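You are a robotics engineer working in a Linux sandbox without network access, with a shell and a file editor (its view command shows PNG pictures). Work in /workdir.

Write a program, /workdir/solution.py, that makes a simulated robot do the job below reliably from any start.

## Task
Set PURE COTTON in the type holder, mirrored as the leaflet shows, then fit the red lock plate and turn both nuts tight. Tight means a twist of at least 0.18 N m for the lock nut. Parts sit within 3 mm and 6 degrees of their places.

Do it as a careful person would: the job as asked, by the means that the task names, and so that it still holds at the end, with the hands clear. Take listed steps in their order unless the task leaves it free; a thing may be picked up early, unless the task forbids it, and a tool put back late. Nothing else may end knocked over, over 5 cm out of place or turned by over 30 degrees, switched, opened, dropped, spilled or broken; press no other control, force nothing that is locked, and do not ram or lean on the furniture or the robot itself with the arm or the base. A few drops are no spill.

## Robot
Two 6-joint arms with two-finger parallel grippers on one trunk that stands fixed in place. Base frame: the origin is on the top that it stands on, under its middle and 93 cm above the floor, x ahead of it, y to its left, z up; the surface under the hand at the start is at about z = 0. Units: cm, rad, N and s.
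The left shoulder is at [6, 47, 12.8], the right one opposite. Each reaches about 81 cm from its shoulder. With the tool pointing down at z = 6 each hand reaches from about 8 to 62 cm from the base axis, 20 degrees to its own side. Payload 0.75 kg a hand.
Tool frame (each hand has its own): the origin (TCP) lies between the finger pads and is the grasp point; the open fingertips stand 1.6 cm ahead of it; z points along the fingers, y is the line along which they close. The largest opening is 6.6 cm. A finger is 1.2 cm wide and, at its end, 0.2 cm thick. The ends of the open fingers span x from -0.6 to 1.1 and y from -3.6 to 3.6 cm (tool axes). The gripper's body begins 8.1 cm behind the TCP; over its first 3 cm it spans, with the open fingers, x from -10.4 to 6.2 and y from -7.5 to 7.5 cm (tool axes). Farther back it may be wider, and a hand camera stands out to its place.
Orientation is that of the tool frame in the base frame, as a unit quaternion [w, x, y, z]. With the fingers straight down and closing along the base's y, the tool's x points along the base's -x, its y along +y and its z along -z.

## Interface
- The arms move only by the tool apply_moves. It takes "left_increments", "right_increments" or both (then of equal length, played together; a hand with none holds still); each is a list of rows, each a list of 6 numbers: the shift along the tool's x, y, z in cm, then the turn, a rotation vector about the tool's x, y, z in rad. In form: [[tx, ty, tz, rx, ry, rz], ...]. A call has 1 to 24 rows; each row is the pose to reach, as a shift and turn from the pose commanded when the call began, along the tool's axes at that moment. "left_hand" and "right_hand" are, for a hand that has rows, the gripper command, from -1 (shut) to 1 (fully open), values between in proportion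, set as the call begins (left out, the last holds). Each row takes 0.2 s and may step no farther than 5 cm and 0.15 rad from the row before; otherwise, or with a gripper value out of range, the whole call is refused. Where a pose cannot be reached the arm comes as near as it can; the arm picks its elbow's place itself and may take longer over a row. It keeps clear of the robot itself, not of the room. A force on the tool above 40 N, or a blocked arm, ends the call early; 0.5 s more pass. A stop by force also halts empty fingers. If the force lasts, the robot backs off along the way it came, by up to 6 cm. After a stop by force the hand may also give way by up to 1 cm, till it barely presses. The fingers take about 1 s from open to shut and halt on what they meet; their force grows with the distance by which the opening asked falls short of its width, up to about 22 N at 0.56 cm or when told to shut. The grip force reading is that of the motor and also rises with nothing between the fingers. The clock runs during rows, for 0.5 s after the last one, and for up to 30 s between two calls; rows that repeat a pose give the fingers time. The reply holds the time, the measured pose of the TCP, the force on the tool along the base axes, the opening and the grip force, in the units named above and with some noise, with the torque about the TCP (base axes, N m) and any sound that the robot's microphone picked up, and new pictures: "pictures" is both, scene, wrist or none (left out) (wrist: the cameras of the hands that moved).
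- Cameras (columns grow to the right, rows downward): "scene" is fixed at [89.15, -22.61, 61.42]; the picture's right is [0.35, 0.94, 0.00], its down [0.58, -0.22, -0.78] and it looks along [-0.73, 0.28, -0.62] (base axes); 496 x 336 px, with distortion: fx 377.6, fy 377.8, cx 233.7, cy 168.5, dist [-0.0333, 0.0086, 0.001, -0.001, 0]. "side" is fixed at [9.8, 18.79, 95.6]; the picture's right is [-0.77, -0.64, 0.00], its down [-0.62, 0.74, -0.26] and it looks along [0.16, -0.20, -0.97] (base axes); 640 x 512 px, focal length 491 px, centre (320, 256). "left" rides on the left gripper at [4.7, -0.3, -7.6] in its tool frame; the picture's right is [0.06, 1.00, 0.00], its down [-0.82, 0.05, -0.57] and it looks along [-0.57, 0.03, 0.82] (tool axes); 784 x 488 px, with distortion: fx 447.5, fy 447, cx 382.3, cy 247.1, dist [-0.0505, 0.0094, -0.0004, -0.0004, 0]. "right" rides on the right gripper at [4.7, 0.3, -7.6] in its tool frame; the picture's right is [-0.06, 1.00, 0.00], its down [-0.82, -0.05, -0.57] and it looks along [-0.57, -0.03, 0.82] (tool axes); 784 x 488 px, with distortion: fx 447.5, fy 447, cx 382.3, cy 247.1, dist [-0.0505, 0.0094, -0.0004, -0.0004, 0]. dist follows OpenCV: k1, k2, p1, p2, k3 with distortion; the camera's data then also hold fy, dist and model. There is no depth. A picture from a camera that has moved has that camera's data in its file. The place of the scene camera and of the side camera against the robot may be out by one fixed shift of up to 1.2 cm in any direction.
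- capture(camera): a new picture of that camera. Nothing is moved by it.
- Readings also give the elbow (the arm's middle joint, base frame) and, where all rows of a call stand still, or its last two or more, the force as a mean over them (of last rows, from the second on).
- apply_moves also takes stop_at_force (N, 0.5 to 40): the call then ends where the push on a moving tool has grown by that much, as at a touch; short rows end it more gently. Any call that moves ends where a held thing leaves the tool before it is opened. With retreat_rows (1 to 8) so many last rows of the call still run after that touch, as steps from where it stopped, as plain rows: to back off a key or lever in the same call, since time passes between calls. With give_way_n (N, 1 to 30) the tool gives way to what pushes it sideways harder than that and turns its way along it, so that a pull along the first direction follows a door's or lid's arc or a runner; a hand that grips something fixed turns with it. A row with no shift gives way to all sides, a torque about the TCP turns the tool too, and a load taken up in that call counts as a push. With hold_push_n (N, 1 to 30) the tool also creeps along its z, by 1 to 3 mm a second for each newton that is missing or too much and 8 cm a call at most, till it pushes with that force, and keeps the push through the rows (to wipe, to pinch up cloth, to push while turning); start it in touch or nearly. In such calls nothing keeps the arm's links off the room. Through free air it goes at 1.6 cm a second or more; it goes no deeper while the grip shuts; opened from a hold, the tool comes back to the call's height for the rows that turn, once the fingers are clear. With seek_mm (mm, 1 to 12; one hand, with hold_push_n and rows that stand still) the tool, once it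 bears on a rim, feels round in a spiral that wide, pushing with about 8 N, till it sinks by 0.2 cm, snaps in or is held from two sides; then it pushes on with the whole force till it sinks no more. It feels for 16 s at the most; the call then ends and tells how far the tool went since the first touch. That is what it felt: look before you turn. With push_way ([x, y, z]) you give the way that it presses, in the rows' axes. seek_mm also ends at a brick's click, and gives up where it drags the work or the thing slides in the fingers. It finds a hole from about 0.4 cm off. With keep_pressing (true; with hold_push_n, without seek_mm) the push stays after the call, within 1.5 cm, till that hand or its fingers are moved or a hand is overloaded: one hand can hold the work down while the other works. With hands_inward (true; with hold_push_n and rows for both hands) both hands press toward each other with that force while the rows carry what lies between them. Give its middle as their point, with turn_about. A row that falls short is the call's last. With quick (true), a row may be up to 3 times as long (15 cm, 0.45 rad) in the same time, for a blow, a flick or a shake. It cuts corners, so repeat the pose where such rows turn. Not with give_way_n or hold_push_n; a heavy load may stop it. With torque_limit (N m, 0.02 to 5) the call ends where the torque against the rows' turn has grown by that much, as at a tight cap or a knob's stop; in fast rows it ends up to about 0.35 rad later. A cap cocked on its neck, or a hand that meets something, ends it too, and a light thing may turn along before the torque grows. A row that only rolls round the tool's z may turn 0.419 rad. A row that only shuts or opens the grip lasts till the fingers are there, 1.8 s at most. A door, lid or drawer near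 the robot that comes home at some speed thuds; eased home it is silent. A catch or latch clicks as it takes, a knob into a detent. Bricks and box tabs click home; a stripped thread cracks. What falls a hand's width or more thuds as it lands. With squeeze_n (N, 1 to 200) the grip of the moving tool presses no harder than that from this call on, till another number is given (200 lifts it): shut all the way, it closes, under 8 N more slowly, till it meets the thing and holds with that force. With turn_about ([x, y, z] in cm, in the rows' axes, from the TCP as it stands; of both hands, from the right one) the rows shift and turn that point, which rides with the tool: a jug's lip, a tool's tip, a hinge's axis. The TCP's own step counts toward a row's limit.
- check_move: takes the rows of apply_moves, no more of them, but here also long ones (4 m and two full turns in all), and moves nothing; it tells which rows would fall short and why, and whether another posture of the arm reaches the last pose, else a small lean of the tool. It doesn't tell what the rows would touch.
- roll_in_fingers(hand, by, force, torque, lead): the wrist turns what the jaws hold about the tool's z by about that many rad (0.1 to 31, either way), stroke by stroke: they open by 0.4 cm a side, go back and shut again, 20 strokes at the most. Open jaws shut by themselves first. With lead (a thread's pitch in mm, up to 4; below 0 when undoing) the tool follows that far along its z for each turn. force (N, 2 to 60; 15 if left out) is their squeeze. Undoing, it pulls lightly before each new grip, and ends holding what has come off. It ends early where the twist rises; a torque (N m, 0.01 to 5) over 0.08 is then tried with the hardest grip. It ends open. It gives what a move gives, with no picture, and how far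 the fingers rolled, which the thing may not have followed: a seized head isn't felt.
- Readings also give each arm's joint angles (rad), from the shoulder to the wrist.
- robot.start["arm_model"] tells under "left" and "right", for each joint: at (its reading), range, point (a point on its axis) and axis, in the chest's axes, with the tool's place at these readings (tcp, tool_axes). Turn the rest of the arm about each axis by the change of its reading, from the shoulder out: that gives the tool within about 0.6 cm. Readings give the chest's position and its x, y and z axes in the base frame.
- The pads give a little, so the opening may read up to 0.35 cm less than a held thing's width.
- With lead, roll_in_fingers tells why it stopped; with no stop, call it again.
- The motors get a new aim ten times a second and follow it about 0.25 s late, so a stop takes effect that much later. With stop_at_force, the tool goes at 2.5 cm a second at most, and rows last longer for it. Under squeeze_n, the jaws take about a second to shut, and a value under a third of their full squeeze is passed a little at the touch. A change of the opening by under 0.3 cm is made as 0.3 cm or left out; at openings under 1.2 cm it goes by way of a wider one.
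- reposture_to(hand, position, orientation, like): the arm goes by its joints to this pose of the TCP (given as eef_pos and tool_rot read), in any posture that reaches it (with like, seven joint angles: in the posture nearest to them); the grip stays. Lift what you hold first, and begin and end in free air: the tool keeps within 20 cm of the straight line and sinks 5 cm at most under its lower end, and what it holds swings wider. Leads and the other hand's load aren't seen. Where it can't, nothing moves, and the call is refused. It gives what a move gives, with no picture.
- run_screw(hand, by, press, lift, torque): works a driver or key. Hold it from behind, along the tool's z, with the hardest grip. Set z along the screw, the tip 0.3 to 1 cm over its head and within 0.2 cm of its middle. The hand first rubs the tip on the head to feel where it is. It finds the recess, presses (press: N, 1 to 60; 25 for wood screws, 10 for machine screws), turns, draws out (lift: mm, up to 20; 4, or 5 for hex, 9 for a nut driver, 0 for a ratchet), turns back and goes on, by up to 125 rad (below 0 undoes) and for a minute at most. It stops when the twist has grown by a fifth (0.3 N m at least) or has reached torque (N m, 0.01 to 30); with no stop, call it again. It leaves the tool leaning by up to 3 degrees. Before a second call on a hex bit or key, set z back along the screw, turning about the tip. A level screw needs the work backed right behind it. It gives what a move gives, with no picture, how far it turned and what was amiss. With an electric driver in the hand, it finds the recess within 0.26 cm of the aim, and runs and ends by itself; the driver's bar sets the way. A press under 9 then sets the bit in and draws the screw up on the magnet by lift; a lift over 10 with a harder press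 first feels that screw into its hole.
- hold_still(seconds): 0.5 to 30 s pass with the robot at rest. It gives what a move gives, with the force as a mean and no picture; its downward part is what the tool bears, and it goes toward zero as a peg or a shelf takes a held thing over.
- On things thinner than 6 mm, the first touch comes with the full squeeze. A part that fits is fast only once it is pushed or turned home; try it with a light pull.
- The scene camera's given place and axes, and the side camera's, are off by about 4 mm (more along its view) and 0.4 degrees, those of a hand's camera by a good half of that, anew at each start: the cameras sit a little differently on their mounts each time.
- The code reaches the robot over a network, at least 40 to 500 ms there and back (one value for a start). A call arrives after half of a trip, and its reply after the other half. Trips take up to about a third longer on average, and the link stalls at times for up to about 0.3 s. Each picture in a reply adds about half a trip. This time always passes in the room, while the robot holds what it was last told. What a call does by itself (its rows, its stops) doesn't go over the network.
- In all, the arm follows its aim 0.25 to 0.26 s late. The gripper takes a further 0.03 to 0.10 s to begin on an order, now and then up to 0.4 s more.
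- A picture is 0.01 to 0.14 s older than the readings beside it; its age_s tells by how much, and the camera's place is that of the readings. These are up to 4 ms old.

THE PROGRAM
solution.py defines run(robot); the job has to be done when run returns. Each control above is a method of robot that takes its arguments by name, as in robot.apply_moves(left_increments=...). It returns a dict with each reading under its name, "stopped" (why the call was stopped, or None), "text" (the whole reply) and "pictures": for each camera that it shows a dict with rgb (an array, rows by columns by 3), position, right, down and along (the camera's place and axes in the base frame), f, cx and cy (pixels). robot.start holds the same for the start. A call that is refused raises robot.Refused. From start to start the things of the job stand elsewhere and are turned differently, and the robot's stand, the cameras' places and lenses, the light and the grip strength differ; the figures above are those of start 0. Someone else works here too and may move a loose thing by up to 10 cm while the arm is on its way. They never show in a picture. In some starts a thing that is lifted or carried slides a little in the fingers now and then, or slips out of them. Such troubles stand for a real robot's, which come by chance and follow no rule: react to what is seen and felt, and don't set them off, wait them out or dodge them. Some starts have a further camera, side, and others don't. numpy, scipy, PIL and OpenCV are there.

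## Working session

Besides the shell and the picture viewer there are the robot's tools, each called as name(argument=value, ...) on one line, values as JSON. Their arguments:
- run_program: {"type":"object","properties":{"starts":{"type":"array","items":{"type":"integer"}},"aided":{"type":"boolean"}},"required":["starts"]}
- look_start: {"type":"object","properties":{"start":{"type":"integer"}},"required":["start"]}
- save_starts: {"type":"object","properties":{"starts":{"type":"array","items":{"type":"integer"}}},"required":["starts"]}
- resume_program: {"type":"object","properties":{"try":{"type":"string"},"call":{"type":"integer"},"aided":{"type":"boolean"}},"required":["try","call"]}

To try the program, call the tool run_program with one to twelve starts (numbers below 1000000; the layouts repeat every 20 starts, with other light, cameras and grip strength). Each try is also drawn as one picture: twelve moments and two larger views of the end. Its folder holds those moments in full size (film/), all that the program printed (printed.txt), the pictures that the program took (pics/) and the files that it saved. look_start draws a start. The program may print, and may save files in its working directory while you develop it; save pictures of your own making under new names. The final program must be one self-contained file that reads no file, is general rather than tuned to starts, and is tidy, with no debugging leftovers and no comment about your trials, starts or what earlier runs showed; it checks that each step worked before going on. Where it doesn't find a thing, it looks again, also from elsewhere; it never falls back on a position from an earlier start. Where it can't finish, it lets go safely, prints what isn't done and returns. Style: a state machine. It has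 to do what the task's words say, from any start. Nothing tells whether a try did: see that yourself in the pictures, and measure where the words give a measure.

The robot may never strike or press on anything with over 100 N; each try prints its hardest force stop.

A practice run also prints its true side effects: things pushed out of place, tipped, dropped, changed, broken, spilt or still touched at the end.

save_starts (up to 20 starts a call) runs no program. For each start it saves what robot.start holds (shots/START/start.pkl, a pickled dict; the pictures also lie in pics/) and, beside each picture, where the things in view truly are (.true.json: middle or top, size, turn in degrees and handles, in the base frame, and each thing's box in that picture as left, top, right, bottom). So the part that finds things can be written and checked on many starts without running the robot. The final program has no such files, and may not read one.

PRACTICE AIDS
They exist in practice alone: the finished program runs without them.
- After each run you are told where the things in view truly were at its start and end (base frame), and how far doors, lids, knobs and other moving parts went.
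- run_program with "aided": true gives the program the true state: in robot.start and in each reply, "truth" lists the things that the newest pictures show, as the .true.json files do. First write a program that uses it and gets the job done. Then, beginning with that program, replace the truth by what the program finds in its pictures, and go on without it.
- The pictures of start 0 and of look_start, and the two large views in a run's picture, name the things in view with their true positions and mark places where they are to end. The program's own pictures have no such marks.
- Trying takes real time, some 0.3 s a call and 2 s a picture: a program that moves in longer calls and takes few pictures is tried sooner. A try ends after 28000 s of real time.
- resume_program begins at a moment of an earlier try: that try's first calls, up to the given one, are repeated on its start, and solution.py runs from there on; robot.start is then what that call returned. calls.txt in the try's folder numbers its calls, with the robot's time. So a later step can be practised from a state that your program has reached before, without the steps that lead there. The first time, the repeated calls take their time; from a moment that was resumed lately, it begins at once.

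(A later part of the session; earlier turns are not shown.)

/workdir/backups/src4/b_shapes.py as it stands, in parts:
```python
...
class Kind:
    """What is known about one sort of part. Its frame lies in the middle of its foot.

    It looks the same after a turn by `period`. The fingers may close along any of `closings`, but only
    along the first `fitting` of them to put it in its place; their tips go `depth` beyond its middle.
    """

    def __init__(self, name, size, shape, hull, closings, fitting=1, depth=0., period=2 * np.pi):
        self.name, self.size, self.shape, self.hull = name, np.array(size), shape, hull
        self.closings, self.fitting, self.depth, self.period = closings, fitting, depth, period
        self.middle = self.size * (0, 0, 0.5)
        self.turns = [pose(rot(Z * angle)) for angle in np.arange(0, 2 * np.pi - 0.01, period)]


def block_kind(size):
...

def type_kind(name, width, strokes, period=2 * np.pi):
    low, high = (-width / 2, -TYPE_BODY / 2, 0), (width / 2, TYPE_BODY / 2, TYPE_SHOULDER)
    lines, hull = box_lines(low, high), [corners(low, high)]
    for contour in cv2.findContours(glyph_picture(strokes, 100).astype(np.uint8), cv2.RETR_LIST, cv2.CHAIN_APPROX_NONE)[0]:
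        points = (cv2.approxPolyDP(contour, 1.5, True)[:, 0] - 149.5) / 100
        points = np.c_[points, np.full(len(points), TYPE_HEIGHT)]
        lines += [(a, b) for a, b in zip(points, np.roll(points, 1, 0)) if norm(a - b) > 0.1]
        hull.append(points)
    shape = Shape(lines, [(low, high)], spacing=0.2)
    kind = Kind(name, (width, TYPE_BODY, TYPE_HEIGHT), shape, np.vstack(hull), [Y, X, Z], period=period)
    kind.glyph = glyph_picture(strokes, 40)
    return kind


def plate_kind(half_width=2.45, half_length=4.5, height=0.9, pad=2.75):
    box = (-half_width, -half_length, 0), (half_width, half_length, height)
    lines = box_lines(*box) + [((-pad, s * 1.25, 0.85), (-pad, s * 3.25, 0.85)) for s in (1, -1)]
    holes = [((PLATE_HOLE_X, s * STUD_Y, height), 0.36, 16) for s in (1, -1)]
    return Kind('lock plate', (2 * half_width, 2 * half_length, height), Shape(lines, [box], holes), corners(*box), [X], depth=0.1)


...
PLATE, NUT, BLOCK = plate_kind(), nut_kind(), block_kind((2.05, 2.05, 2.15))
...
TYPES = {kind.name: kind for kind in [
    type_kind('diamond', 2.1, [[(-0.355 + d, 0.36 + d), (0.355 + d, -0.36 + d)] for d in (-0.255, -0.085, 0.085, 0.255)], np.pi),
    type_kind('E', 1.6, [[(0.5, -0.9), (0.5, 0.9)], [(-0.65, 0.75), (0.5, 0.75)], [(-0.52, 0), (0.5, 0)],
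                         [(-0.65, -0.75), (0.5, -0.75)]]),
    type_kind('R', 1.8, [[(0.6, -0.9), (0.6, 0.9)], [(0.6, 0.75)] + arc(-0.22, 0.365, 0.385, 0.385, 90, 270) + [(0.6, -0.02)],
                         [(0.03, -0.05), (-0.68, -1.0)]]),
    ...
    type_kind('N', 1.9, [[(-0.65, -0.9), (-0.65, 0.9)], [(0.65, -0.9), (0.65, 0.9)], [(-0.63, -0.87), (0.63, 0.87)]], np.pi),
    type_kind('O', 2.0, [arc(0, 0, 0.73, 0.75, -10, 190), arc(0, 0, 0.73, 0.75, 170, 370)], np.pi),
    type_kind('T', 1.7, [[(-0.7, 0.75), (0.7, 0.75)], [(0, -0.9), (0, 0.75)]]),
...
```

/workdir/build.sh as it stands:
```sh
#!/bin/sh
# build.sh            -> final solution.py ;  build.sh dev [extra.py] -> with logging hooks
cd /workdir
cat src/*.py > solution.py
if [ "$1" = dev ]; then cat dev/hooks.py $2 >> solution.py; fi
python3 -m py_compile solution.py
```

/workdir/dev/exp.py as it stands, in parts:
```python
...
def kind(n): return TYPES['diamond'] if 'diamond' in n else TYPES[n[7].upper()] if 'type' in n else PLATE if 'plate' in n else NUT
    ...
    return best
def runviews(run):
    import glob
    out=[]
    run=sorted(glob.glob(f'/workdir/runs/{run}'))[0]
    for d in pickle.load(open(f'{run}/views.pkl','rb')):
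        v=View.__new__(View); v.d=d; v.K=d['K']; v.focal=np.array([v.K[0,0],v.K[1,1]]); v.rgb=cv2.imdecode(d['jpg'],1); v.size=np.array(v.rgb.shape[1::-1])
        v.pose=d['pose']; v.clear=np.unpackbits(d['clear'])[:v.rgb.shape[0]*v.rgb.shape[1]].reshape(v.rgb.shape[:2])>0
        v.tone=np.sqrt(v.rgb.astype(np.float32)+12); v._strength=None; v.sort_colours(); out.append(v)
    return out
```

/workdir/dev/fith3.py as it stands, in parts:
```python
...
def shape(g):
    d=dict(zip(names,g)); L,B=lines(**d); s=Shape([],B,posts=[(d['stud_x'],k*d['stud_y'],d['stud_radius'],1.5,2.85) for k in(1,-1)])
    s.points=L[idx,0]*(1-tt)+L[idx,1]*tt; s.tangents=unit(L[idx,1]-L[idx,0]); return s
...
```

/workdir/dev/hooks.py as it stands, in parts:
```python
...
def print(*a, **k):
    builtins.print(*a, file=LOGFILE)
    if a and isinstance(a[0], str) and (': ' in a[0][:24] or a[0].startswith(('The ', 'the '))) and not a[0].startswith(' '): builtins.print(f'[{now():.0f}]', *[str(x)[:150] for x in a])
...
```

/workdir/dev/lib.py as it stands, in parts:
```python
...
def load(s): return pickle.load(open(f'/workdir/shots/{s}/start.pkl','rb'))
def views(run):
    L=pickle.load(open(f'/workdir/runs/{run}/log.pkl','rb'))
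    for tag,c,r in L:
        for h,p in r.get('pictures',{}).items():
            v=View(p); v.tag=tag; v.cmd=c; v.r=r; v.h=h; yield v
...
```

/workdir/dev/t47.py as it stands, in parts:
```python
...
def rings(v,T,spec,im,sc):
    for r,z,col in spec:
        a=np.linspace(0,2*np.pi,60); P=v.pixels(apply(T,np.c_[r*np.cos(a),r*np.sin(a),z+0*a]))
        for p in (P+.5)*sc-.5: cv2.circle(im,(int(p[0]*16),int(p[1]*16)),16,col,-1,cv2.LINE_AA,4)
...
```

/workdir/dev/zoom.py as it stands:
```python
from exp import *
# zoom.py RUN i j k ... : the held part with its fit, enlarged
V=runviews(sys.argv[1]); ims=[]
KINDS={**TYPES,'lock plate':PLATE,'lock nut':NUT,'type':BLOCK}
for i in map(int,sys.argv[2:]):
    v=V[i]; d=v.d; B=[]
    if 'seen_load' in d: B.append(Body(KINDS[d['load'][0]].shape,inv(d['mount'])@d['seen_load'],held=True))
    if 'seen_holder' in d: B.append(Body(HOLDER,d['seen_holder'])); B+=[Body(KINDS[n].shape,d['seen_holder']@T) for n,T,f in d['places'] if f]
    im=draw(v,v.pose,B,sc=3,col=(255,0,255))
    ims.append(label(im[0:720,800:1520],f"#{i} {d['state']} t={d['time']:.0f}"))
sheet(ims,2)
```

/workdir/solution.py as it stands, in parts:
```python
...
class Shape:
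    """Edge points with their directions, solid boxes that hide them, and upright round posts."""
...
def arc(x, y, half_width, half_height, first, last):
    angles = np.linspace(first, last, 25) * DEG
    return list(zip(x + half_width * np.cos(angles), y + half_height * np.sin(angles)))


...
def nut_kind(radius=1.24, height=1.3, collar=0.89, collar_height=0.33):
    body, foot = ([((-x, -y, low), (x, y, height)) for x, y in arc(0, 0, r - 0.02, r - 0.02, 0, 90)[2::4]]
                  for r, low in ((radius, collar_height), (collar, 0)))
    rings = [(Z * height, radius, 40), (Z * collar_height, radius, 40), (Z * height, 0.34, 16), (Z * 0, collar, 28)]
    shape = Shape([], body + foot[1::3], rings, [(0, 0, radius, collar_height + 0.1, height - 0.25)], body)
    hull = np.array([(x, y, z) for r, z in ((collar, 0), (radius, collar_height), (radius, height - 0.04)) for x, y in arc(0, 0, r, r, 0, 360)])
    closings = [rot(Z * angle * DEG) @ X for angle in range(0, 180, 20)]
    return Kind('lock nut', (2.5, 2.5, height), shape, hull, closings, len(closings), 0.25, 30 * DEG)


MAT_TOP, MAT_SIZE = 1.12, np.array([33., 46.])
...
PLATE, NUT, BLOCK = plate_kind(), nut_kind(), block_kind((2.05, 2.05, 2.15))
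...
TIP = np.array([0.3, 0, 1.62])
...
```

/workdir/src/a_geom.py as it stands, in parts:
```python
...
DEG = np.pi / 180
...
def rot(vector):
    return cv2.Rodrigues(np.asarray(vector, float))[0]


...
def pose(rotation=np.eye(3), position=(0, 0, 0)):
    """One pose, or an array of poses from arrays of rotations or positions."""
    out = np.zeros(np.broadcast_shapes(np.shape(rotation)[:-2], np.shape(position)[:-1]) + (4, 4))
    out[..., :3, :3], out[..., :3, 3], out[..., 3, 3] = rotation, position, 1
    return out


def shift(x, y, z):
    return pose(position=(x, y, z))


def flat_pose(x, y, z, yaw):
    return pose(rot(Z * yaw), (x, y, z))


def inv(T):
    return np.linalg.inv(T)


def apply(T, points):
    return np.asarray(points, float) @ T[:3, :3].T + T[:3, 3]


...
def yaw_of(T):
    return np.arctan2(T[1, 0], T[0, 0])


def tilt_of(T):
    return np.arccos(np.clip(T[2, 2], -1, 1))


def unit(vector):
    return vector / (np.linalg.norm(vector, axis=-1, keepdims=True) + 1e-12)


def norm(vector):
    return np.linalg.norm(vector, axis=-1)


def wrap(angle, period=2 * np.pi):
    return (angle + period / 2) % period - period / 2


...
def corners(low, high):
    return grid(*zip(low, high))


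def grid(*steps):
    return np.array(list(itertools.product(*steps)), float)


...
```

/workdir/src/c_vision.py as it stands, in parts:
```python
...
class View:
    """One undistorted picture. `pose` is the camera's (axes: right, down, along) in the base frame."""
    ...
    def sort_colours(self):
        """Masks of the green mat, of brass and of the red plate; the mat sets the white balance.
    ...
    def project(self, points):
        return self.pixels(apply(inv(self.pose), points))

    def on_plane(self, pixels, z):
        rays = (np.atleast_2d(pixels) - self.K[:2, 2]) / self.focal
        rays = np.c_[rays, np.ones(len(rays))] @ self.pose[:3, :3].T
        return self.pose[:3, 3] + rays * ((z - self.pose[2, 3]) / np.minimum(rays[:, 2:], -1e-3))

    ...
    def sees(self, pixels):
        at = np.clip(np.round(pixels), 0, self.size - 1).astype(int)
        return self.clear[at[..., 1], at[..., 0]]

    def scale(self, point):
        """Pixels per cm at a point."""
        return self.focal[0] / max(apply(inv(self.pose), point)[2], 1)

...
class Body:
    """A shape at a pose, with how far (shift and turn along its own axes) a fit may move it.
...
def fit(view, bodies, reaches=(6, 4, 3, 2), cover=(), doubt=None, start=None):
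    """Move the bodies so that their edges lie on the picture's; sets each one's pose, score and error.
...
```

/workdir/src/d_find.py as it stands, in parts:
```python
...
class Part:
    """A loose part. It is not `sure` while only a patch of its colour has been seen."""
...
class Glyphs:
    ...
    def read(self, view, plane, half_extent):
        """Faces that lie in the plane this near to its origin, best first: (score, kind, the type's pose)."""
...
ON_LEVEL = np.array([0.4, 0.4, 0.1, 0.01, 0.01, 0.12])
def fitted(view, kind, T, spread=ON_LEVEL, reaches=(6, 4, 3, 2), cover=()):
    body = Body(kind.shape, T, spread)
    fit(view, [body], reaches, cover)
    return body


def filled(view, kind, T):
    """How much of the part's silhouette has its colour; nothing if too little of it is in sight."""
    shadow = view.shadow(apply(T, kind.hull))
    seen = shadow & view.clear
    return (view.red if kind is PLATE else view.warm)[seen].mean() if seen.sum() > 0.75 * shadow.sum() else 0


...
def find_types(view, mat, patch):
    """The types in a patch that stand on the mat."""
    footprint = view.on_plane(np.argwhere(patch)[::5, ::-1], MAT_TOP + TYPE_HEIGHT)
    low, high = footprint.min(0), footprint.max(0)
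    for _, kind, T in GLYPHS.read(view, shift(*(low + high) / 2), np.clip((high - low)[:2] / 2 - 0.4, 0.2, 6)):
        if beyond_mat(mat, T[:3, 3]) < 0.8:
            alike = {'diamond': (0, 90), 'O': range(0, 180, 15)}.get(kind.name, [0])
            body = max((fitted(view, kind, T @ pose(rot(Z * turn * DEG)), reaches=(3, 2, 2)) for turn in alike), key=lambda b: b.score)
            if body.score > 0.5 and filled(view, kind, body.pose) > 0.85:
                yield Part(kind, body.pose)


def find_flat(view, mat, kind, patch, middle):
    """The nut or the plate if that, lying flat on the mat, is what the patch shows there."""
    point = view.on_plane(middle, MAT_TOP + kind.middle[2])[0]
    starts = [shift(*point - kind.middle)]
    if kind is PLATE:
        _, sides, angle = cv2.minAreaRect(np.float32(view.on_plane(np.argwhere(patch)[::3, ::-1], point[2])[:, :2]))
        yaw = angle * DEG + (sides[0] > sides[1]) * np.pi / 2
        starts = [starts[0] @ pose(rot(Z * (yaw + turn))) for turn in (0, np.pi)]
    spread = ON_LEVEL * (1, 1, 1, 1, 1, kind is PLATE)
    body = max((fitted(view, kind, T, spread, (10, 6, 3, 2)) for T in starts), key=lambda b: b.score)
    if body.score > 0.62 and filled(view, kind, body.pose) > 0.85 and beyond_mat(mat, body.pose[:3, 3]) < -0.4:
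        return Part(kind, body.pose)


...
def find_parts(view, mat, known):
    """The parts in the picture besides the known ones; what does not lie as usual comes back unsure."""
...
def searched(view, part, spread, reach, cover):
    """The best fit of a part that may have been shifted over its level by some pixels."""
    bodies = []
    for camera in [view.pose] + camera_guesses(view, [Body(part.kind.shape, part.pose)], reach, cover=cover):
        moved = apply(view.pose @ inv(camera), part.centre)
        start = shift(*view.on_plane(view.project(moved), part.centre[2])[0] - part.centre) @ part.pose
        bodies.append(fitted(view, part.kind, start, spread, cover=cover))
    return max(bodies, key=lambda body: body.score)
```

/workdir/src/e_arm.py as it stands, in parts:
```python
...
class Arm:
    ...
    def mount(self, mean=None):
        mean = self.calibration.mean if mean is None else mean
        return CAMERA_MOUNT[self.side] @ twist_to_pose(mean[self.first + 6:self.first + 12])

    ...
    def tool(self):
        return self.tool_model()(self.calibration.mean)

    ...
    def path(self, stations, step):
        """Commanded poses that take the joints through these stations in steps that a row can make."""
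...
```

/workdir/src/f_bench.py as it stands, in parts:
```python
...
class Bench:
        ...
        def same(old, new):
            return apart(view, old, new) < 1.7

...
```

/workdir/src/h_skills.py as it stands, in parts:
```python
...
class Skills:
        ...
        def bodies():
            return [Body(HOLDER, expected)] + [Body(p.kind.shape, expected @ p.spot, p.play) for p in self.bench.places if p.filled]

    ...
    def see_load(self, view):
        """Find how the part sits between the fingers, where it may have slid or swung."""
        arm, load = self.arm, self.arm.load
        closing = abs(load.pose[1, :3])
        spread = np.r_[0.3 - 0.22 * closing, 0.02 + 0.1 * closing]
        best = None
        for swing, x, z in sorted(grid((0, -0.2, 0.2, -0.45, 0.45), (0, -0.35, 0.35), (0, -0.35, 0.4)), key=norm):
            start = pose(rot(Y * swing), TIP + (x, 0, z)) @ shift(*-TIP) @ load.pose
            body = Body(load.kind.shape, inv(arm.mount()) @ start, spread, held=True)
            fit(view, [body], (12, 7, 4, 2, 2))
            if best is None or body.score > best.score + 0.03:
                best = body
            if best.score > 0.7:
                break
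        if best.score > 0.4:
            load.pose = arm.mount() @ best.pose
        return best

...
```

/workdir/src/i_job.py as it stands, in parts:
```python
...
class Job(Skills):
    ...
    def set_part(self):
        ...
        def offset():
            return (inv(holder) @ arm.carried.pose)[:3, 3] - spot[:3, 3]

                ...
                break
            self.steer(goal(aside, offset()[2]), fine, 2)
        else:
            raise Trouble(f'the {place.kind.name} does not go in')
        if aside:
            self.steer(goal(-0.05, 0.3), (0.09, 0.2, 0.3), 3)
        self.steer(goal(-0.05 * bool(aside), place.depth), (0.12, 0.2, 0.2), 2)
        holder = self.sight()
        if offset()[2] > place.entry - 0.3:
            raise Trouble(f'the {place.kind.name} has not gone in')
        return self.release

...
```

```bash
cd /workdir/dev && python3 zoom.py 024_start129 114 115 116 119; grep -h -A0 "load .* gap 2.3" /workdir/runs/02[34]*/log.txt | cut -c1-100
```

```text
      load 0.88 n54 vs plan [-0.02  0.11 -0.05  1.62  0.1  -0.01] gap 2.35
--
      load 0.92 n54 vs plan [-0.03  0.11 -0.06  1.77  0.11 -0.01] gap 2.35
--
      load 0.94 n54 vs plan [-0.02  0.09 -0.03  1.25 -0.03 -0.02] gap 2.35
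--
      load 0.79 n58 vs plan [ 0.06 -0.05 -0.23  1.28 -2.26  0.06] gap 2.38
--
      load 0.87 n58 vs plan [ 0.07 -0.06 -0.18  1.    0.31  0.06] gap 2.38
--
      load 0.86 n59 vs plan [ 0.02 -0.05 -0.22  1.48  2.05  0.07] gap 2.35
--
      load 0.77 n55 vs plan [ 0.06  0.01 -0.03  0.04 -3.96  0.01] gap 2.33
--
      load 0.78 n55 vs plan [ 0.06  0.02 -0.04  0.32 -4.14  0.03] gap 2.33
--
      load 0.83 n54 vs plan [ 0.01  0.    0.05 -0.07 -0.71  0.03] gap 2.35
--
      load 0.84 n55 vs plan [ 0.02  0.03 -0.26 -3.73  1.1  -0.01] gap 2.34
--
      load 0.80 n55 vs plan [-0.1   0.03  0.05 -0.17  1.22 -0.02] gap 2.37
--
      load 0.91 n56 vs plan [-0.09  0.03  0.07  0.5   1.32 -0.03] gap 2.37
--
      load 0.92 n57 vs plan [-0.07  0.03  0.09  0.86  0.96 -0.03] gap 2.37
--
      load 0.72 n57 vs plan [ 0.09  0.11  0.07 -2.23  1.02 -0.01] gap 2.34
--
      load 0.74 n55 vs plan [ 0.12  0.    0.28 -0.6  -2.4   0.01] gap 2.35
--
      load 0.74 n54 vs plan [ 0.15 -0.01  0.33 -0.54 -3.42  0.02] gap 2.35
--
      load 0.92 n53 vs plan [ 0.09 -0.01  0.27 -0.2  -2.53  0.02] gap 2.34
--
      load 0.87 n56 vs plan [ 0.18 -0.02  0.1   0.49  1.69  0.  ] gap 2.34
--
      load 0.89 n56 vs plan [ 0.2  -0.01  0.11  0.89  1.06 -0.  ] gap 2.34
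--
      load 0.92 n56 vs plan [ 0.22 -0.02  0.13  0.83  0.83 -0.01] gap 2.34
--
      load 0.74 n58 vs plan [ 0.11  0.23  0.05 -2.38  0.49 -0.  ] gap 2.34
--
      load 0.75 n58 vs plan [ 0.1   0.22  0.06 -2.33  0.59 -0.  ] gap 2.34
--
      load 0.73 n59 vs plan [ 0.09  0.17  0.09 -3.9   1.23 -0.01] gap 2.34
--
      load 0.79 n55 vs plan [ 0.05 -0.12  0.06 -3.65 -0.55 -0.01] gap 2.34
--
      load 0.80 n56 vs plan [ 0.06 -0.13  0.08 -3.72 -1.16  0.01] gap 2.34
--
      load 0.75 n55 vs plan [ 0.05 -0.13  0.13 -3.98 -1.32  0.01] gap 2.34
--
      load 0.78 n61 vs plan [ 0.05 -0.13 -0.13 -0.74 -0.11  0.  ] gap 2.34
--
      load 0.88 n60 vs plan [ 0.07 -0.2  -0.19 -1.22 -0.19  0.  ] gap 2.34
--
      load 0.89 n59 vs plan [ 0.09 -0.25 -0.19 -2.76 -0.46  0.01] gap 2.34
--
      load 0.81 n57 vs plan [ 0.01 -0.04  0.02  3.28 -0.13 -0.01] gap 2.35
--
      load 0.81 n57 vs plan [ 0.01  0.07 -0.06  7.62 -0.21 -0.01] gap 2.35
--
      load 0.80 n57 vs plan [ 0.01  0.07 -0.06  7.71 -0.3  -0.01] gap 2.35
--
      load 0.81 n57 vs plan [ 0.    0.   -0.02  0.26 -0.11  0.  ] gap 2.35
--
      load 0.80 n57 vs plan [ 0.01  0.01 -0.06  0.37 -0.18  0.  ] gap 2.35
--
      load 0.74 n57 vs plan [ 0.02 -0.05  0.18 -0.35 -0.1  -0.  ] gap 2.33
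--
      load 0.81 n57 vs plan [ 0.   -0.    0.01 -0.07  0.04 -0.  ] gap 2.33
--
      load 0.77 n57 vs plan [-0.    0.    0.    0.13  0.03 -0.  ] gap 2.33
--
      load 0.78 n57 vs plan [-0.01 -0.    0.01 -0.2  -0.02 -0.  ] gap 2.33
--
      load 0.84 n55 vs plan [ 0.    0.01  0.02  1.01  0.27 -0.  ] gap 2.33
--
      load 0.88 n55 vs plan [ 0.02  0.02  0.01  1.5  -0.45 -0.01] gap 2.33
--
      load 0.91 n55 vs plan [ 0.02  0.01 -0.01  1.6  -0.25 -0.01] gap 2.33
--
      load 0.87 n58 vs plan [ 0.01  0.    0.08  1.28 -0.51 -0.  ] gap 2.36
--
      load 0.89 n58 vs plan [-0.01 -0.03  0.12  0.97 -0.3  -0.  ] gap 2.36
--
      load 0.89 n58 vs plan [-0.01 -0.03  0.12  0.92 -0.32 -0.  ] gap 2.36
--
      load 0.88 n56 vs plan [ 0.11  0.02 -0.04  0.2  -1.69  0.01] gap 2.36
--
      load 0.89 n56 vs plan [ 0.06  0.01  0.01  0.15 -0.96  0.01] gap 2.36
--
      load 0.87 n56 vs plan [ 0.08  0.01 -0.01  0.02 -1.27  0.01] gap 2.36
--
      load 0.78 n57 vs plan [-0.05 -0.01 -0.13 -0.13  3.64  0.  ] gap 2.38
--
      load 0.76 n58 vs plan [-0.06 -0.01 -0.12 -0.64  3.87  0.02] gap 2.38
--
      load 0.75 n57 vs plan [-0.14 -0.02 -0.08 -0.92  6.98  0.01] gap 2.35
--
      load 0.83 n62 vs plan [ 0.02 -0.03 -0.15 -1.04 -0.33 -0.01] gap 2.38
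--
      load 0.84 n62 vs plan [ 0.03 -0.04 -0.16 -1.01 -0.52 -0.01] gap 2.38
--
      load 0.88 n61 vs plan [ 0.04 -0.05 -0.16 -2.42 -1.5  -0.01] gap 2.38
```

View /workdir/view/a.png

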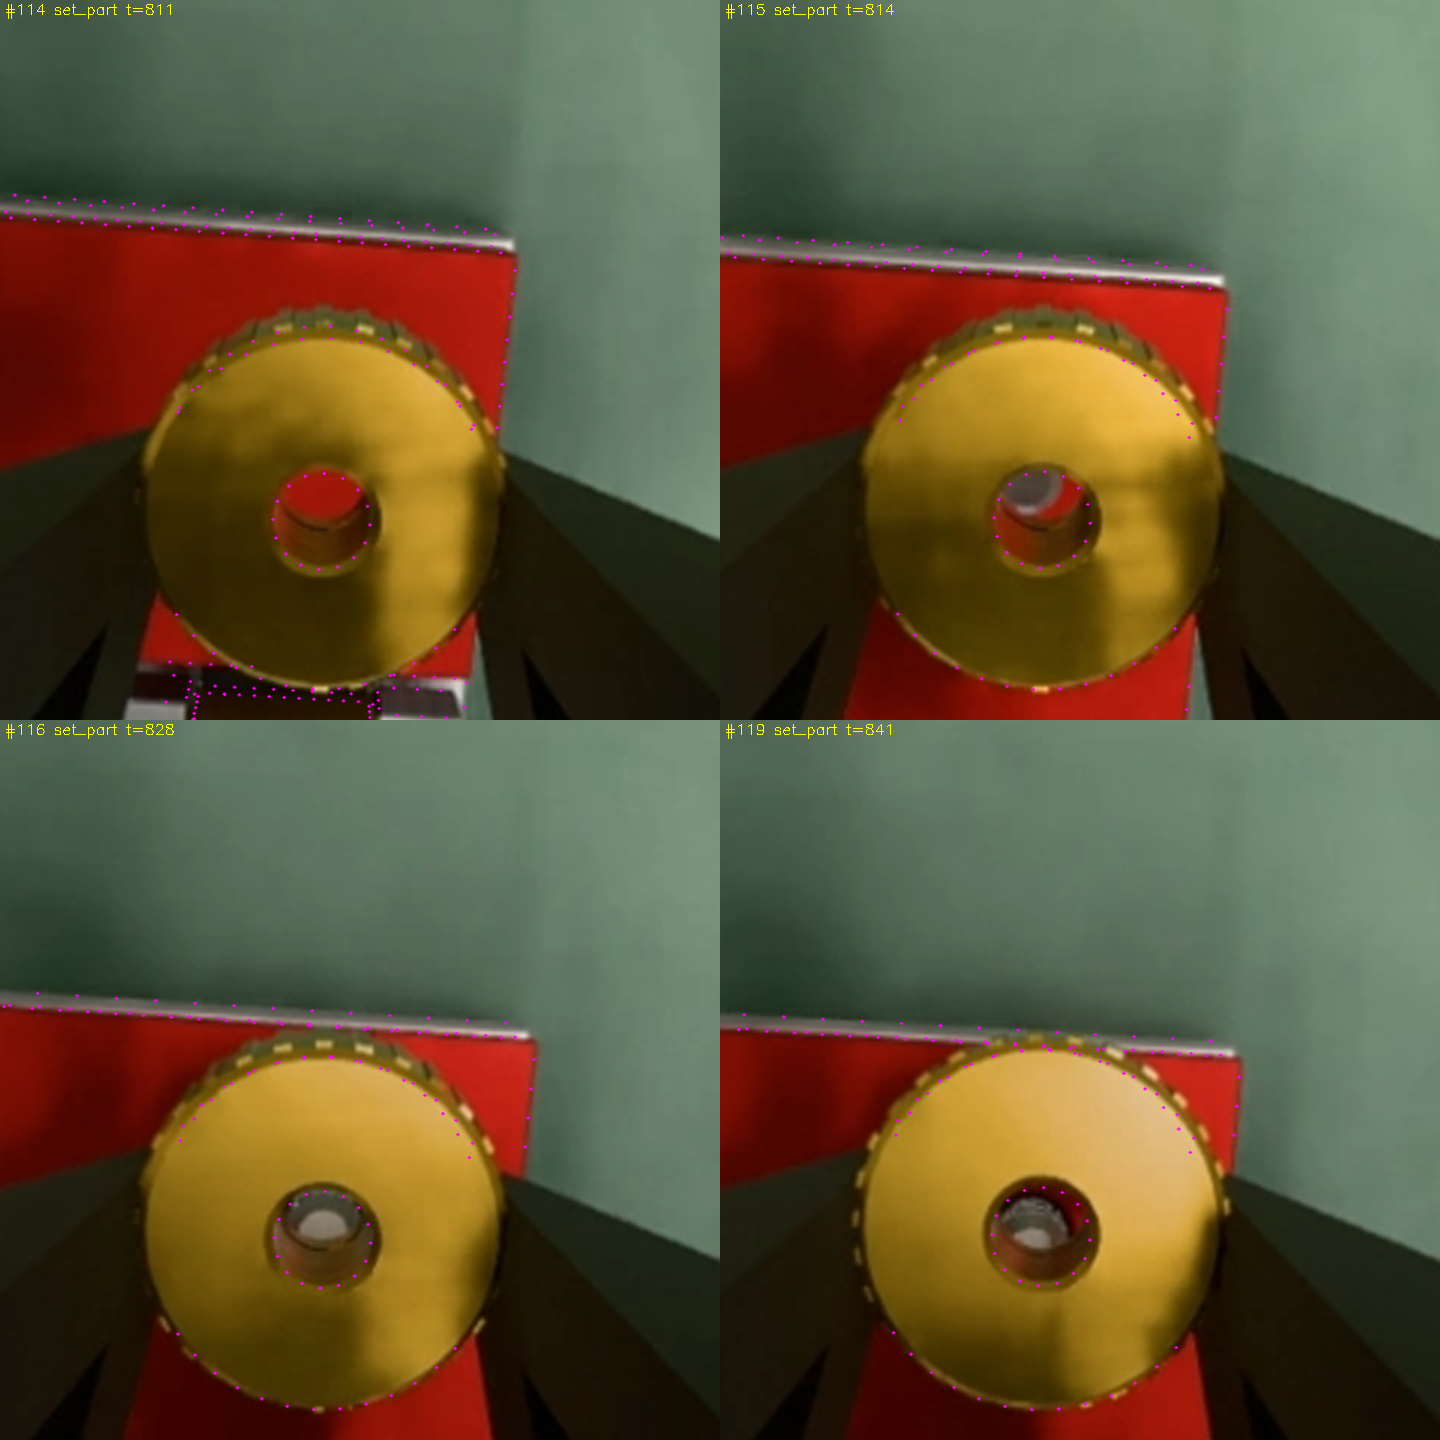

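```bash
cd /workdir/dev && cat > t49.py <<'E'
from exp import *
import glob,os
if not os.path.exists('/tmp/nutviews.pkl'):
    items=[]
    for run in sorted(glob.glob('/workdir/runs/02[234]_*')):
        V=runviews(os.path.basename(run)); first=None
        for i,v in enumerate(V):
            d=v.d
            if d['state']=='approach': first=None
            if d['load'] and d['load'][0]=='lock nut' and d['state']=='set_part' and 'seen_holder' in d and d['truth']:
                if first is None: first=d['load'][1]
                h=[t for t in d['truth'] if 'holder' in t['name']]; n=[t for t in d['truth'] if 'nut' in t['name']]
                if not h or not n: continue
                n=min(n,key=lambda t:norm(t['centre']-apply(d['tool'],TIP))); h=h[0]
                HT=flat_pose(*h['centre'][:2],MAT_TOP,h['yaw']*DEG)
                items.append((run[-12:],i,v,first,apply(inv(HT),n['centre']),n['tilt']))
    pickle.dump(items,open('/tmp/nutviews.pkl','wb'))
items=pickle.load(open('/tmp/nutviews.pkl','rb'))
def model(rings,r=1.24,z2=1.22):
    body=[((-x,-y,.33),(x,y,z2)) for x,y in arc(0,0,r-.02,r-.02,0,90)[2::4]]
    top=[((-x,-y,z2),(x,y,1.3)) for x,y in arc(0,0,rings[0][1]-.02,rings[0][1]-.02,0,90)[2::4]]
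    return Shape([],body+top,[(Z*z,q,n) for z,q,n in rings],[(0,0,r,.43,1.05)])
M={'now':NUT.shape,
 'two':model([(1.3,1.15,40),(1.22,1.24,40),(.33,1.24,40),(1.3,.39,16),(0,.89,28)]),
 'two+':model([(1.3,1.15,40),(1.22,1.24,40),(.33,1.24,40),(1.3,.39,16),(1.24,.33,16),(0,.89,28)]),
 'inner':model([(1.3,1.15,40),(.33,1.24,40),(1.3,.39,16),(0,.89,28)]),
 'mid':model([(1.3,1.19,40),(.33,1.24,40),(1.3,.37,16),(0,.89,28)]),
 }
for name,sh in M.items():
  for sw in (.12,.03):
    R=[]
    for run,i,v,first,true,tilt in items:
        d=v.d; closing=abs(first[1,:3]); b=Body(sh,inv(d['mount'])@first,np.r_[.3-.22*closing,.02+(sw-.02)*closing],held=True)
        fit(v,[b],(12,7,4,2,2)); fit(v,[b],(12,7,4,2,2))
        T=inv(d['seen_holder'])@v.pose@b.pose; tool=inv(d['seen_holder'])@d['tool']; ax=unit(tool[:3,0]*(1,1,0))
        e=apply(T,NUT.middle)-true
        R.append((b.score,e@ax,e@np.cross(Z,ax),e[2],tilt_of(T)/DEG-tilt))
    R=np.array(R); print(name,sw,len(R),'mean',R.mean(0).round(3),'sd',R.std(0).round(3),'max',abs(R).max(0))
E
python3 t49.py
```

```text
bash:  6694 Killed                     python3 t49.py
```

```bash
cd /workdir/dev && rm -f /tmp/nutviews.pkl && python3 - <<'E'
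s=open('exp.py').read()
i=s.index('def runviews')
s=s[:i]+'''def mkview(d):
    v=View.__new__(View); v.d=d; v.K=d['K']; v.focal=np.array([v.K[0,0],v.K[1,1]]); v.rgb=cv2.imdecode(d['jpg'],1); v.size=np.array(v.rgb.shape[1::-1])
    v.pose=d['pose']; v.clear=np.unpackbits(d['clear'])[:v.rgb.shape[0]*v.rgb.shape[1]].reshape(v.rgb.shape[:2])>0
    v.tone=np.sqrt(v.rgb.astype(np.float32)+12); v._strength=None; v.sort_colours(); return v
def rundata(run):
    import glob
    return pickle.load(open(sorted(glob.glob(f'/workdir/runs/{run}'))[0]+'/views.pkl','rb'))
class Lazy:
    def __init__(s,D): s.D=D; s.c={}
    def __len__(s): return len(s.D)
    def __getitem__(s,i):
        if i>=len(s.D): raise IndexError
        if i not in s.c:
            if len(s.c)>90: s.c.clear()
            s.c[i]=mkview(s.D[i])
        return s.c[i]
def runviews(run): return Lazy(rundata(run))
'''
open('exp.py','w').write(s)
s=open('t49.py').read()
s=s.replace("V=runviews(os.path.basename(run))","V=rundata(os.path.basename(run))").replace("            d=v.d\n","            d=v\n").replace("items=pickle.load(open('/tmp/nutviews.pkl','rb'))","items=[(a,b,mkview(c),*r) for a,b,c,*r in pickle.load(open('/tmp/nutviews.pkl','rb'))]")
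open('t49.py','w').write(s)
E
python3 t49.py
```

```text
now 0.12 66 mean [ 0.79 -0.04  0.03  0.02  0.28] sd [0.17 0.08 0.07 0.15 2.5 ] max [0.95 0.26 0.18 0.41 8.7 ]
now 0.03 66 mean [ 0.81 -0.03  0.02  0.03  0.38] sd [0.18 0.07 0.07 0.15 1.28] max [0.94 0.2  0.18 0.45 4.06]
two 0.12 66 mean [0.74 0.02 0.02 0.21 0.36] sd [0.16 0.1  0.07 0.09 1.86] max [0.88 0.2  0.17 0.39 9.02]
two 0.03 66 mean [0.73 0.03 0.02 0.21 0.38] sd [0.16 0.09 0.07 0.1  1.2 ] max [0.88 0.2  0.22 0.41 4.2 ]
two+ 0.12 66 mean [0.74 0.02 0.02 0.21 0.36] sd [0.16 0.1  0.07 0.09 1.86] max [0.88 0.2  0.17 0.39 9.02]
two+ 0.03 66 mean [0.73 0.03 0.02 0.21 0.38] sd [0.16 0.09 0.07 0.1  1.2 ] max [0.88 0.2  0.22 0.41 4.2 ]
inner 0.12 66 mean [0.8  0.03 0.02 0.27 1.25] sd [0.17 0.1  0.07 0.09 2.57] max [ 0.94  0.21  0.17  0.48 12.14]
inner 0.03 66 mean [0.77 0.04 0.02 0.24 0.78] sd [0.18 0.1  0.07 0.14 1.43] max [0.94 0.21 0.17 0.49 5.  ]
mid 0.12 66 mean [0.78 0.01 0.03 0.18 0.8 ] sd [0.16 0.09 0.07 0.09 2.16] max [0.93 0.17 0.17 0.41 6.45]
mid 0.03 66 mean [0.78 0.02 0.02 0.17 0.54] sd [0.17 0.08 0.07 0.12 1.19] max [0.93 0.19 0.18 0.41 4.22]
```

```bash
cd /workdir/dev && python3 - <<'E'
s=open('t49.py').read()
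i=s.index("M={"); j=s.index("for name,sh")
s=s[:i]+'''M={'two':model([(1.3,1.17,40),(1.22,1.26,40),(.33,1.25,40),(1.3,.40,16),(0,.89,28)]),
'two2':model([(1.3,1.18,40),(1.21,1.27,40),(.33,1.25,40),(1.3,.40,16),(0,.89,28)],z2=1.21),
'two3':model([(1.3,1.17,40),(1.18,1.27,40),(.33,1.25,40),(1.3,.36,16),(0,.89,28)],z2=1.18),
 'mid':model([(1.3,1.21,40),(.33,1.24,40),(1.3,.37,16),(0,.89,28)]),
 }
'''+s[j:]
s=s.replace("(.12,.03)","(.03,)").replace("R=np.array(R);","R=np.array(R); R=R[R[:,0]>.4];")
open('t49.py','w').write(s)
E
python3 t49.py
```

```text
two 0.03 60 mean [0.78 0.01 0.02 0.11 0.42] sd [0.06 0.07 0.06 0.09 1.07] max [0.86 0.15 0.17 0.28 4.02]
two2 0.03 60 mean [0.79 0.   0.02 0.09 0.48] sd [0.06 0.07 0.06 0.1  1.12] max [0.87 0.15 0.17 0.26 4.09]
two3 0.03 60 mean [0.75 0.02 0.02 0.14 0.6 ] sd [0.05 0.07 0.06 0.1  1.23] max [0.89 0.16 0.17 0.29 4.48]
mid 0.03 60 mean [0.81 0.02 0.03 0.11 0.79] sd [0.05 0.07 0.06 0.07 1.53] max [0.91 0.15 0.17 0.25 3.95]
```

```bash
cd /workdir/dev && cat > t50.py <<'E'
from exp import *
import glob,os
exec(open('t49.py').read().split("def model")[1].split("M={")[0].join(["def model",""]))
M={'now':NUT.shape,'two2':model([(1.3,1.18,40),(1.21,1.27,40),(.33,1.25,40),(1.3,.40,16),(0,.89,28)],z2=1.21),
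'two4':model([(1.3,1.18,24),(1.21,1.27,40),(.33,1.25,40),(1.3,.38,16),(0,.89,28)],z2=1.21),
 'mid':model([(1.3,1.21,40),(.33,1.24,40),(1.3,.37,16),(0,.89,28)])}
R={k:[] for k in M}
for run in sorted(glob.glob('/workdir/runs/02[34]_*')):
    D=rundata(os.path.basename(run))
    for i,d in enumerate(D):
        if d['state'] in('approach','check_holder','release'):
            ns=[T for n,T,s in d['parts'] if n=='lock nut' and s and tilt_of(T)<.1]
            if not ns: continue
            v=mkview(d)
            for T in ns:
                if v.sees(v.project(apply(T,NUT.hull))).all() and v.scale(T[:3,3])>14:
                    T=shift(T[0,3],T[1,3],MAT_TOP)
                    b=searched(v,Part(NUT,T),(.4,.4,.2,.01,.01,0),24,[])
                    if b.score<.5: continue
                    T=shift(0,0,MAT_TOP-b.pose[2,3])@b.pose
                    for k,sh in M.items():
                        b=Body(sh,T,(.4,.4,.2,.01,.01,0)); fit(v,[b],(6,4,3,2)); R[k].append((v.scale(T[:3,3]),b.score,b.pose[2,3]-MAT_TOP))
for k,r in R.items():
    r=np.array(r)
    for lo,hi in((14,20),(20,27),(27,60)):
        q=r[(r[:,0]>lo)&(r[:,0]<=hi)]; print(k,lo,len(q),q.mean(0),q.std(0),q.min(0))
E
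python3 t50.py
```

```text
now 14 51 [17.02  0.84 -0.03] [1.46 0.03 0.06] [14.09  0.77 -0.14]
now 20 23 [21.93  0.83 -0.02] [1.86 0.03 0.05] [20.05  0.76 -0.12]
now 27 34 [29.71  0.79 -0.04] [1.03 0.05 0.13] [27.31  0.7  -0.36]
two2 14 51 [17.02  0.79  0.03] [1.46 0.04 0.06] [14.09  0.7  -0.08]
two2 20 23 [21.93  0.77  0.07] [1.86 0.06 0.05] [20.05  0.62 -0.02]
two2 27 34 [29.71  0.75  0.05] [1.03 0.09 0.12] [27.31  0.58 -0.25]
two4 14 51 [17.02  0.81  0.02] [1.46 0.03 0.06] [14.09  0.74 -0.08]
two4 20 23 [21.93  0.79  0.05] [1.86 0.05 0.04] [20.05  0.65 -0.03]
two4 27 34 [29.71  0.76  0.02] [1.03 0.08 0.12] [27.31  0.61 -0.3 ]
mid 14 51 [17.02  0.8   0.02] [1.46 0.04 0.05] [14.09  0.69 -0.07]
mid 20 23 [21.93  0.78  0.04] [1.86 0.04 0.03] [20.05  0.72 -0.02]
mid 27 34 [29.71  0.78  0.04] [1.03 0.06 0.09] [27.31  0.6  -0.09]
```

```bash
cd /workdir && python3 - <<'E'
def sub(f,a,b):
    s=open(f).read(); assert s.count(a)==1,(f,a,s.count(a)); open(f,'w').write(s.replace(a,b))
f='src/b_shapes.py'
sub(f,'''    rings = [(Z * height, radius, 40), (Z * collar_height, radius, 40), (Z * height, 0.34, 16), (Z * 0, collar, 28)]
    shape = Shape([], body + foot[1::3], rings,''','''    rings = [(Z * height, radius - 0.03, 40), (Z * collar_height, radius, 40), (Z * height, 0.37, 16), (Z * 0, collar, 28)]
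    shape = Shape([], body + foot[1::3], rings,''')
sub(f,"([((-x, -y, low), (x, y, height)) for x, y in arc(0, 0, r - 0.02, r - 0.02, 0, 90)[2::4]]","([((-x, -y, low), (x, y, height)) for x, y in arc(0, 0, r - 0.04, r - 0.04, 0, 90)[2::4]]")
sub(f,'''    It looks the same after a turn by `period`. The fingers may close along any of `closings`, but only
    along the first `fitting` of them to put it in its place; their tips go `depth` beyond its middle.
    """

    def __init__(self, name, size, shape, hull, closings, fitting=1, depth=0., period=2 * np.pi):
''','''    It looks the same after a turn by `period`, and nearly so after one by any of `alike` degrees. The
    fingers may close along any of `closings`, but only along the first `fitting` of them to put it in its
    place; their tips go `depth` beyond its middle.
    """

    def __init__(self, name, size, shape, hull, closings, fitting=1, depth=0., period=2 * np.pi, alike=()):
''')
sub(f,'''        self.turns = [pose(rot(Z * angle)) for angle in np.arange(0, 2 * np.pi - 0.01, period)]
''','''        self.turns = [pose(rot(Z * angle)) for angle in np.arange(0, 2 * np.pi - 0.01, period)]
        self.alike = [pose(rot(Z * angle * DEG)) for angle in alike]
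''')
sub(f,"def type_kind(name, width, strokes, period=2 * np.pi):","def type_kind(name, width, strokes, period=2 * np.pi, alike=()):")
sub(f,"[Y, X, Z], period=period)","[Y, X, Z], period=period, alike=alike)")
sub(f,"    return Kind('lock plate', (2 * half_width, 2 * half_length, height), Shape(lines, [box], holes), corners(*box), [X], depth=0.1)",
"    size = 2 * half_width, 2 * half_length, height\n    return Kind('lock plate', size, Shape(lines, [box], holes), corners(*box), [X], depth=0.1, alike=[180])")
sub(f,"for d in (-0.255, -0.085, 0.085, 0.255)], np.pi),","for d in (-0.255, -0.085, 0.085, 0.255)], np.pi, [90]),")
sub(f,"arc(0, 0, 0.73, 0.75, 170, 370)], np.pi),","arc(0, 0, 0.73, 0.75, 170, 370)], np.pi, range(15, 180, 15)),")
f='src/d_find.py'
sub(f,'''def filled(view''','''def fitted_any_way(view, kind, T, spread=ON_LEVEL, reaches=(6, 4, 3, 2), cover=()):
    """The best fit of a part in this pose, or turned to another in which it looks nearly the same."""
    body = fitted(view, kind, T, spread, reaches, cover)
    return max([body] + [fitted(view, kind, body.pose @ turn, spread, reaches, cover) for turn in kind.alike], key=lambda body: body.score)


def filled(view''')
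sub(f,'''            alike = {'diamond': (0, 90), 'O': range(0, 180, 15)}.get(kind.name, [0])
            body = max((fitted(view, kind, T @ pose(rot(Z * turn * DEG)), reaches=(3, 2, 2)) for turn in alike), key=lambda b: b.score)
''','''            body = fitted_any_way(view, kind, T, reaches=(3, 2, 2))
''')
sub(f,'''    starts = [shift(*point - kind.middle)]
    if kind is PLATE:
        _, sides, angle = cv2.minAreaRect(np.float32(view.on_plane(np.argwhere(patch)[::3, ::-1], point[2])[:, :2]))
        yaw = angle * DEG + (sides[0] > sides[1]) * np.pi / 2
        starts = [starts[0] @ pose(rot(Z * (yaw + turn))) for turn in (0, np.pi)]
    spread = ON_LEVEL * (1, 1, 1, 1, 1, kind is PLATE)
    body = max((fitted(view, kind, T, spread, (10, 6, 3, 2)) for T in starts), key=lambda b: b.score)
    if body.score > 0.62 and''','''    starts = [shift(*point - kind.middle)]
    if kind is PLATE:
        (x, y), sides, angle = cv2.minAreaRect(np.float32(view.on_plane(np.argwhere(patch)[::3, ::-1], point[2])[:, :2]))
        middle, unseen = flat_pose(x, y, MAT_TOP, angle * DEG + (sides[0] > sides[1]) * np.pi / 2), kind.size[1] - max(sides)
        starts = [middle @ shift(0, share * unseen, 0) for share in (0, -0.5, 0.5)]
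    spread = ON_LEVEL * (1, 1, 1, 1, 1, kind is PLATE)
    body = max((fitted_any_way(view, kind, T, spread, (10, 6, 3, 2)) for T in starts), key=lambda body: body.score)
    if body.score > (0.7 if kind is PLATE else 0.6) and''')
sub(f,'''        bodies.append(fitted(view, part.kind, start, spread, cover=cover))
    return max(bodies, key=lambda body: body.score)''','''        bodies.append(fitted(view, part.kind, start, spread, cover=cover))
    return fitted_any_way(view, part.kind, max(bodies, key=lambda body: body.score).pose, spread, cover=cover)''')
f='src/h_skills.py'
sub(f,'''        spread = np.r_[0.3 - 0.22 * closing, 0.02 + 0.1 * closing]
        best = None
        for swing, x, z in sorted(grid((0, -0.2, 0.2, -0.45, 0.45), (0, -0.35, 0.35), (0, -0.35, 0.4)), key=norm):
            start = pose(rot(Y * swing), TIP + (x, 0, z)) @ shift(*-TIP) @ load.pose
            body = Body(load.kind.shape, inv(arm.mount()) @ start, spread, held=True)
            fit(view, [body], (12, 7, 4, 2, 2))
            if best is None or body.score > best.score + 0.03:
''','''        spread = np.r_[0.3 - 0.22 * closing, 0.02 + (0.01 if load.kind is NUT else 0.1) * closing]
        best = None
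        for swing, x, z in sorted(grid((0, -0.2, 0.2, -0.45, 0.45), (0, -0.35, 0.35), (0, -0.35, 0.4)), key=norm):
            start = pose(rot(Y * swing), TIP + (x, 0, z)) @ shift(*-TIP) @ load.pose
            body = Body(load.kind.shape, inv(arm.mount()) @ start, spread, held=True)
            fit(view, [body], (12, 7, 4, 2, 2))
            if best is None or body.score > best.score + (0.07 if swing else 0.03):
''')
f='src/i_job.py'
sub(f,"if offset()[2] > place.entry - 0.3:","if offset()[2] > place.entry - 0.22:")
E
./build.sh dev; cd dev; cat > t51.py <<'E'
from exp import *
import glob,os
K={**TYPES,'lock plate':PLATE}
for run in sorted(glob.glob('/workdir/runs/02[34]_*')):
    D=rundata(os.path.basename(run)); out=[]
    for i,d in enumerate(D):
        if d['state']=='approach':
            ps=[(n,T) for n,T,s in d['parts'] if s and n in('diamond','O','lock plate') and tilt_of(T)<.1 and norm(T[:3,3]-apply(d['tool'],(0,0,7)))<3.5]
            if not ps: continue
            v=mkview(d); n,T=ps[0]; k=K[n]
            got=[p for p in find_parts(v,d['mat'],[]) if norm(p.centre-T[:3,3])<3 and p.kind is k and p.sure]
            b=searched(v,got[0] if got else Part(k,T),(.4,.4,.2,.01,.01,.11),24,[])
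            alt=fitted(v,k,b.pose@pose(rot(Z*(180 if k is PLATE else 90)*DEG)),(.4,.4,.2,.01,.01,.11))
            t=min(d['truth'],key=lambda t:norm(t['centre']-b.pose[:3,3]))
            out.append(f"{n[:1]}{'' if got else '?'} {b.score:.2f}/{alt.score:.2f} e{wrap(yaw_of(b.pose)-t['yaw']*DEG,k.period)/DEG:.0f}")
    print(run[-3:],'; '.join(out))
E
python3 t51.py; grep -h -B0 "shut gap" ../runs/02[34]*/log.txt | awk '{print $3}' | sort | uniq -c | tr '\n' ' '
```

```text
120 d 0.94/0.54 e-0; O 0.90/0.60 e1; O 0.89/0.58 e1; d 0.96/0.59 e1; l 0.86/0.64 e0
124 d 0.95/0.63 e-1; O 0.91/0.67 e-1; O 0.94/0.55 e-0; d 0.95/0.60 e-1; l 0.94/0.69 e-0
126 d 0.93/0.58 e-1; d 0.96/0.58 e-1; O 0.90/0.61 e-1; O 0.87/0.59 e-1; l 0.92/0.69 e-1; l 0.92/0.65 e-1
127 d 0.88/0.67 e-1; O 0.93/0.51 e1; O 0.91/0.54 e-0; d 0.97/0.67 e0; l? 0.97/0.65 e-0; l? 0.95/0.65 e-0; l? 0.94/0.65 e-0
128 d? 0.00/0.00 e-3; O 0.95/0.52 e-0; d 0.92/0.60 e0; O 0.91/0.60 e0; d 0.96/0.62 e-0; l 0.94/0.73 e0
129 d 0.89/0.68 e1; O 0.89/0.63 e0; O 0.88/0.61 e-0; d 0.93/0.65 e0; l 0.93/0.62 e1
131 d 0.93/0.61 e1; O 0.90/0.51 e-0; O 0.90/0.54 e1; d 0.94/0.64 e0; l 0.94/0.69 e1; l 0.94/0.68 e1
134 d? 0.92/0.67 e0; O 0.85/0.59 e1; O 0.92/0.55 e-1; d 0.94/0.66 e-0; l? 0.93/0.67 e-0
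    318        3 1.52       1 1.57       1 1.61       1 1.62       2 1.72       1 1.75       2 1.81       2 1.84       1 1.86       3 1.98       2 1.99       4 2.08       8 2.09      14 2.1      53 2.11      30 2.12       5 2.13       5 2.31      25 2.32      13 2.33      27 2.34      21 2.35       9 2.36      12 2.37      36 2.38      10 2.39      15 2.4       2 4.8       1 4.81       6 4.82       2 4.83       2 4.84 
```

```bash
cd /workdir && rm -rf runs/02[0-4]*/pics
```

```text
(no output)
```

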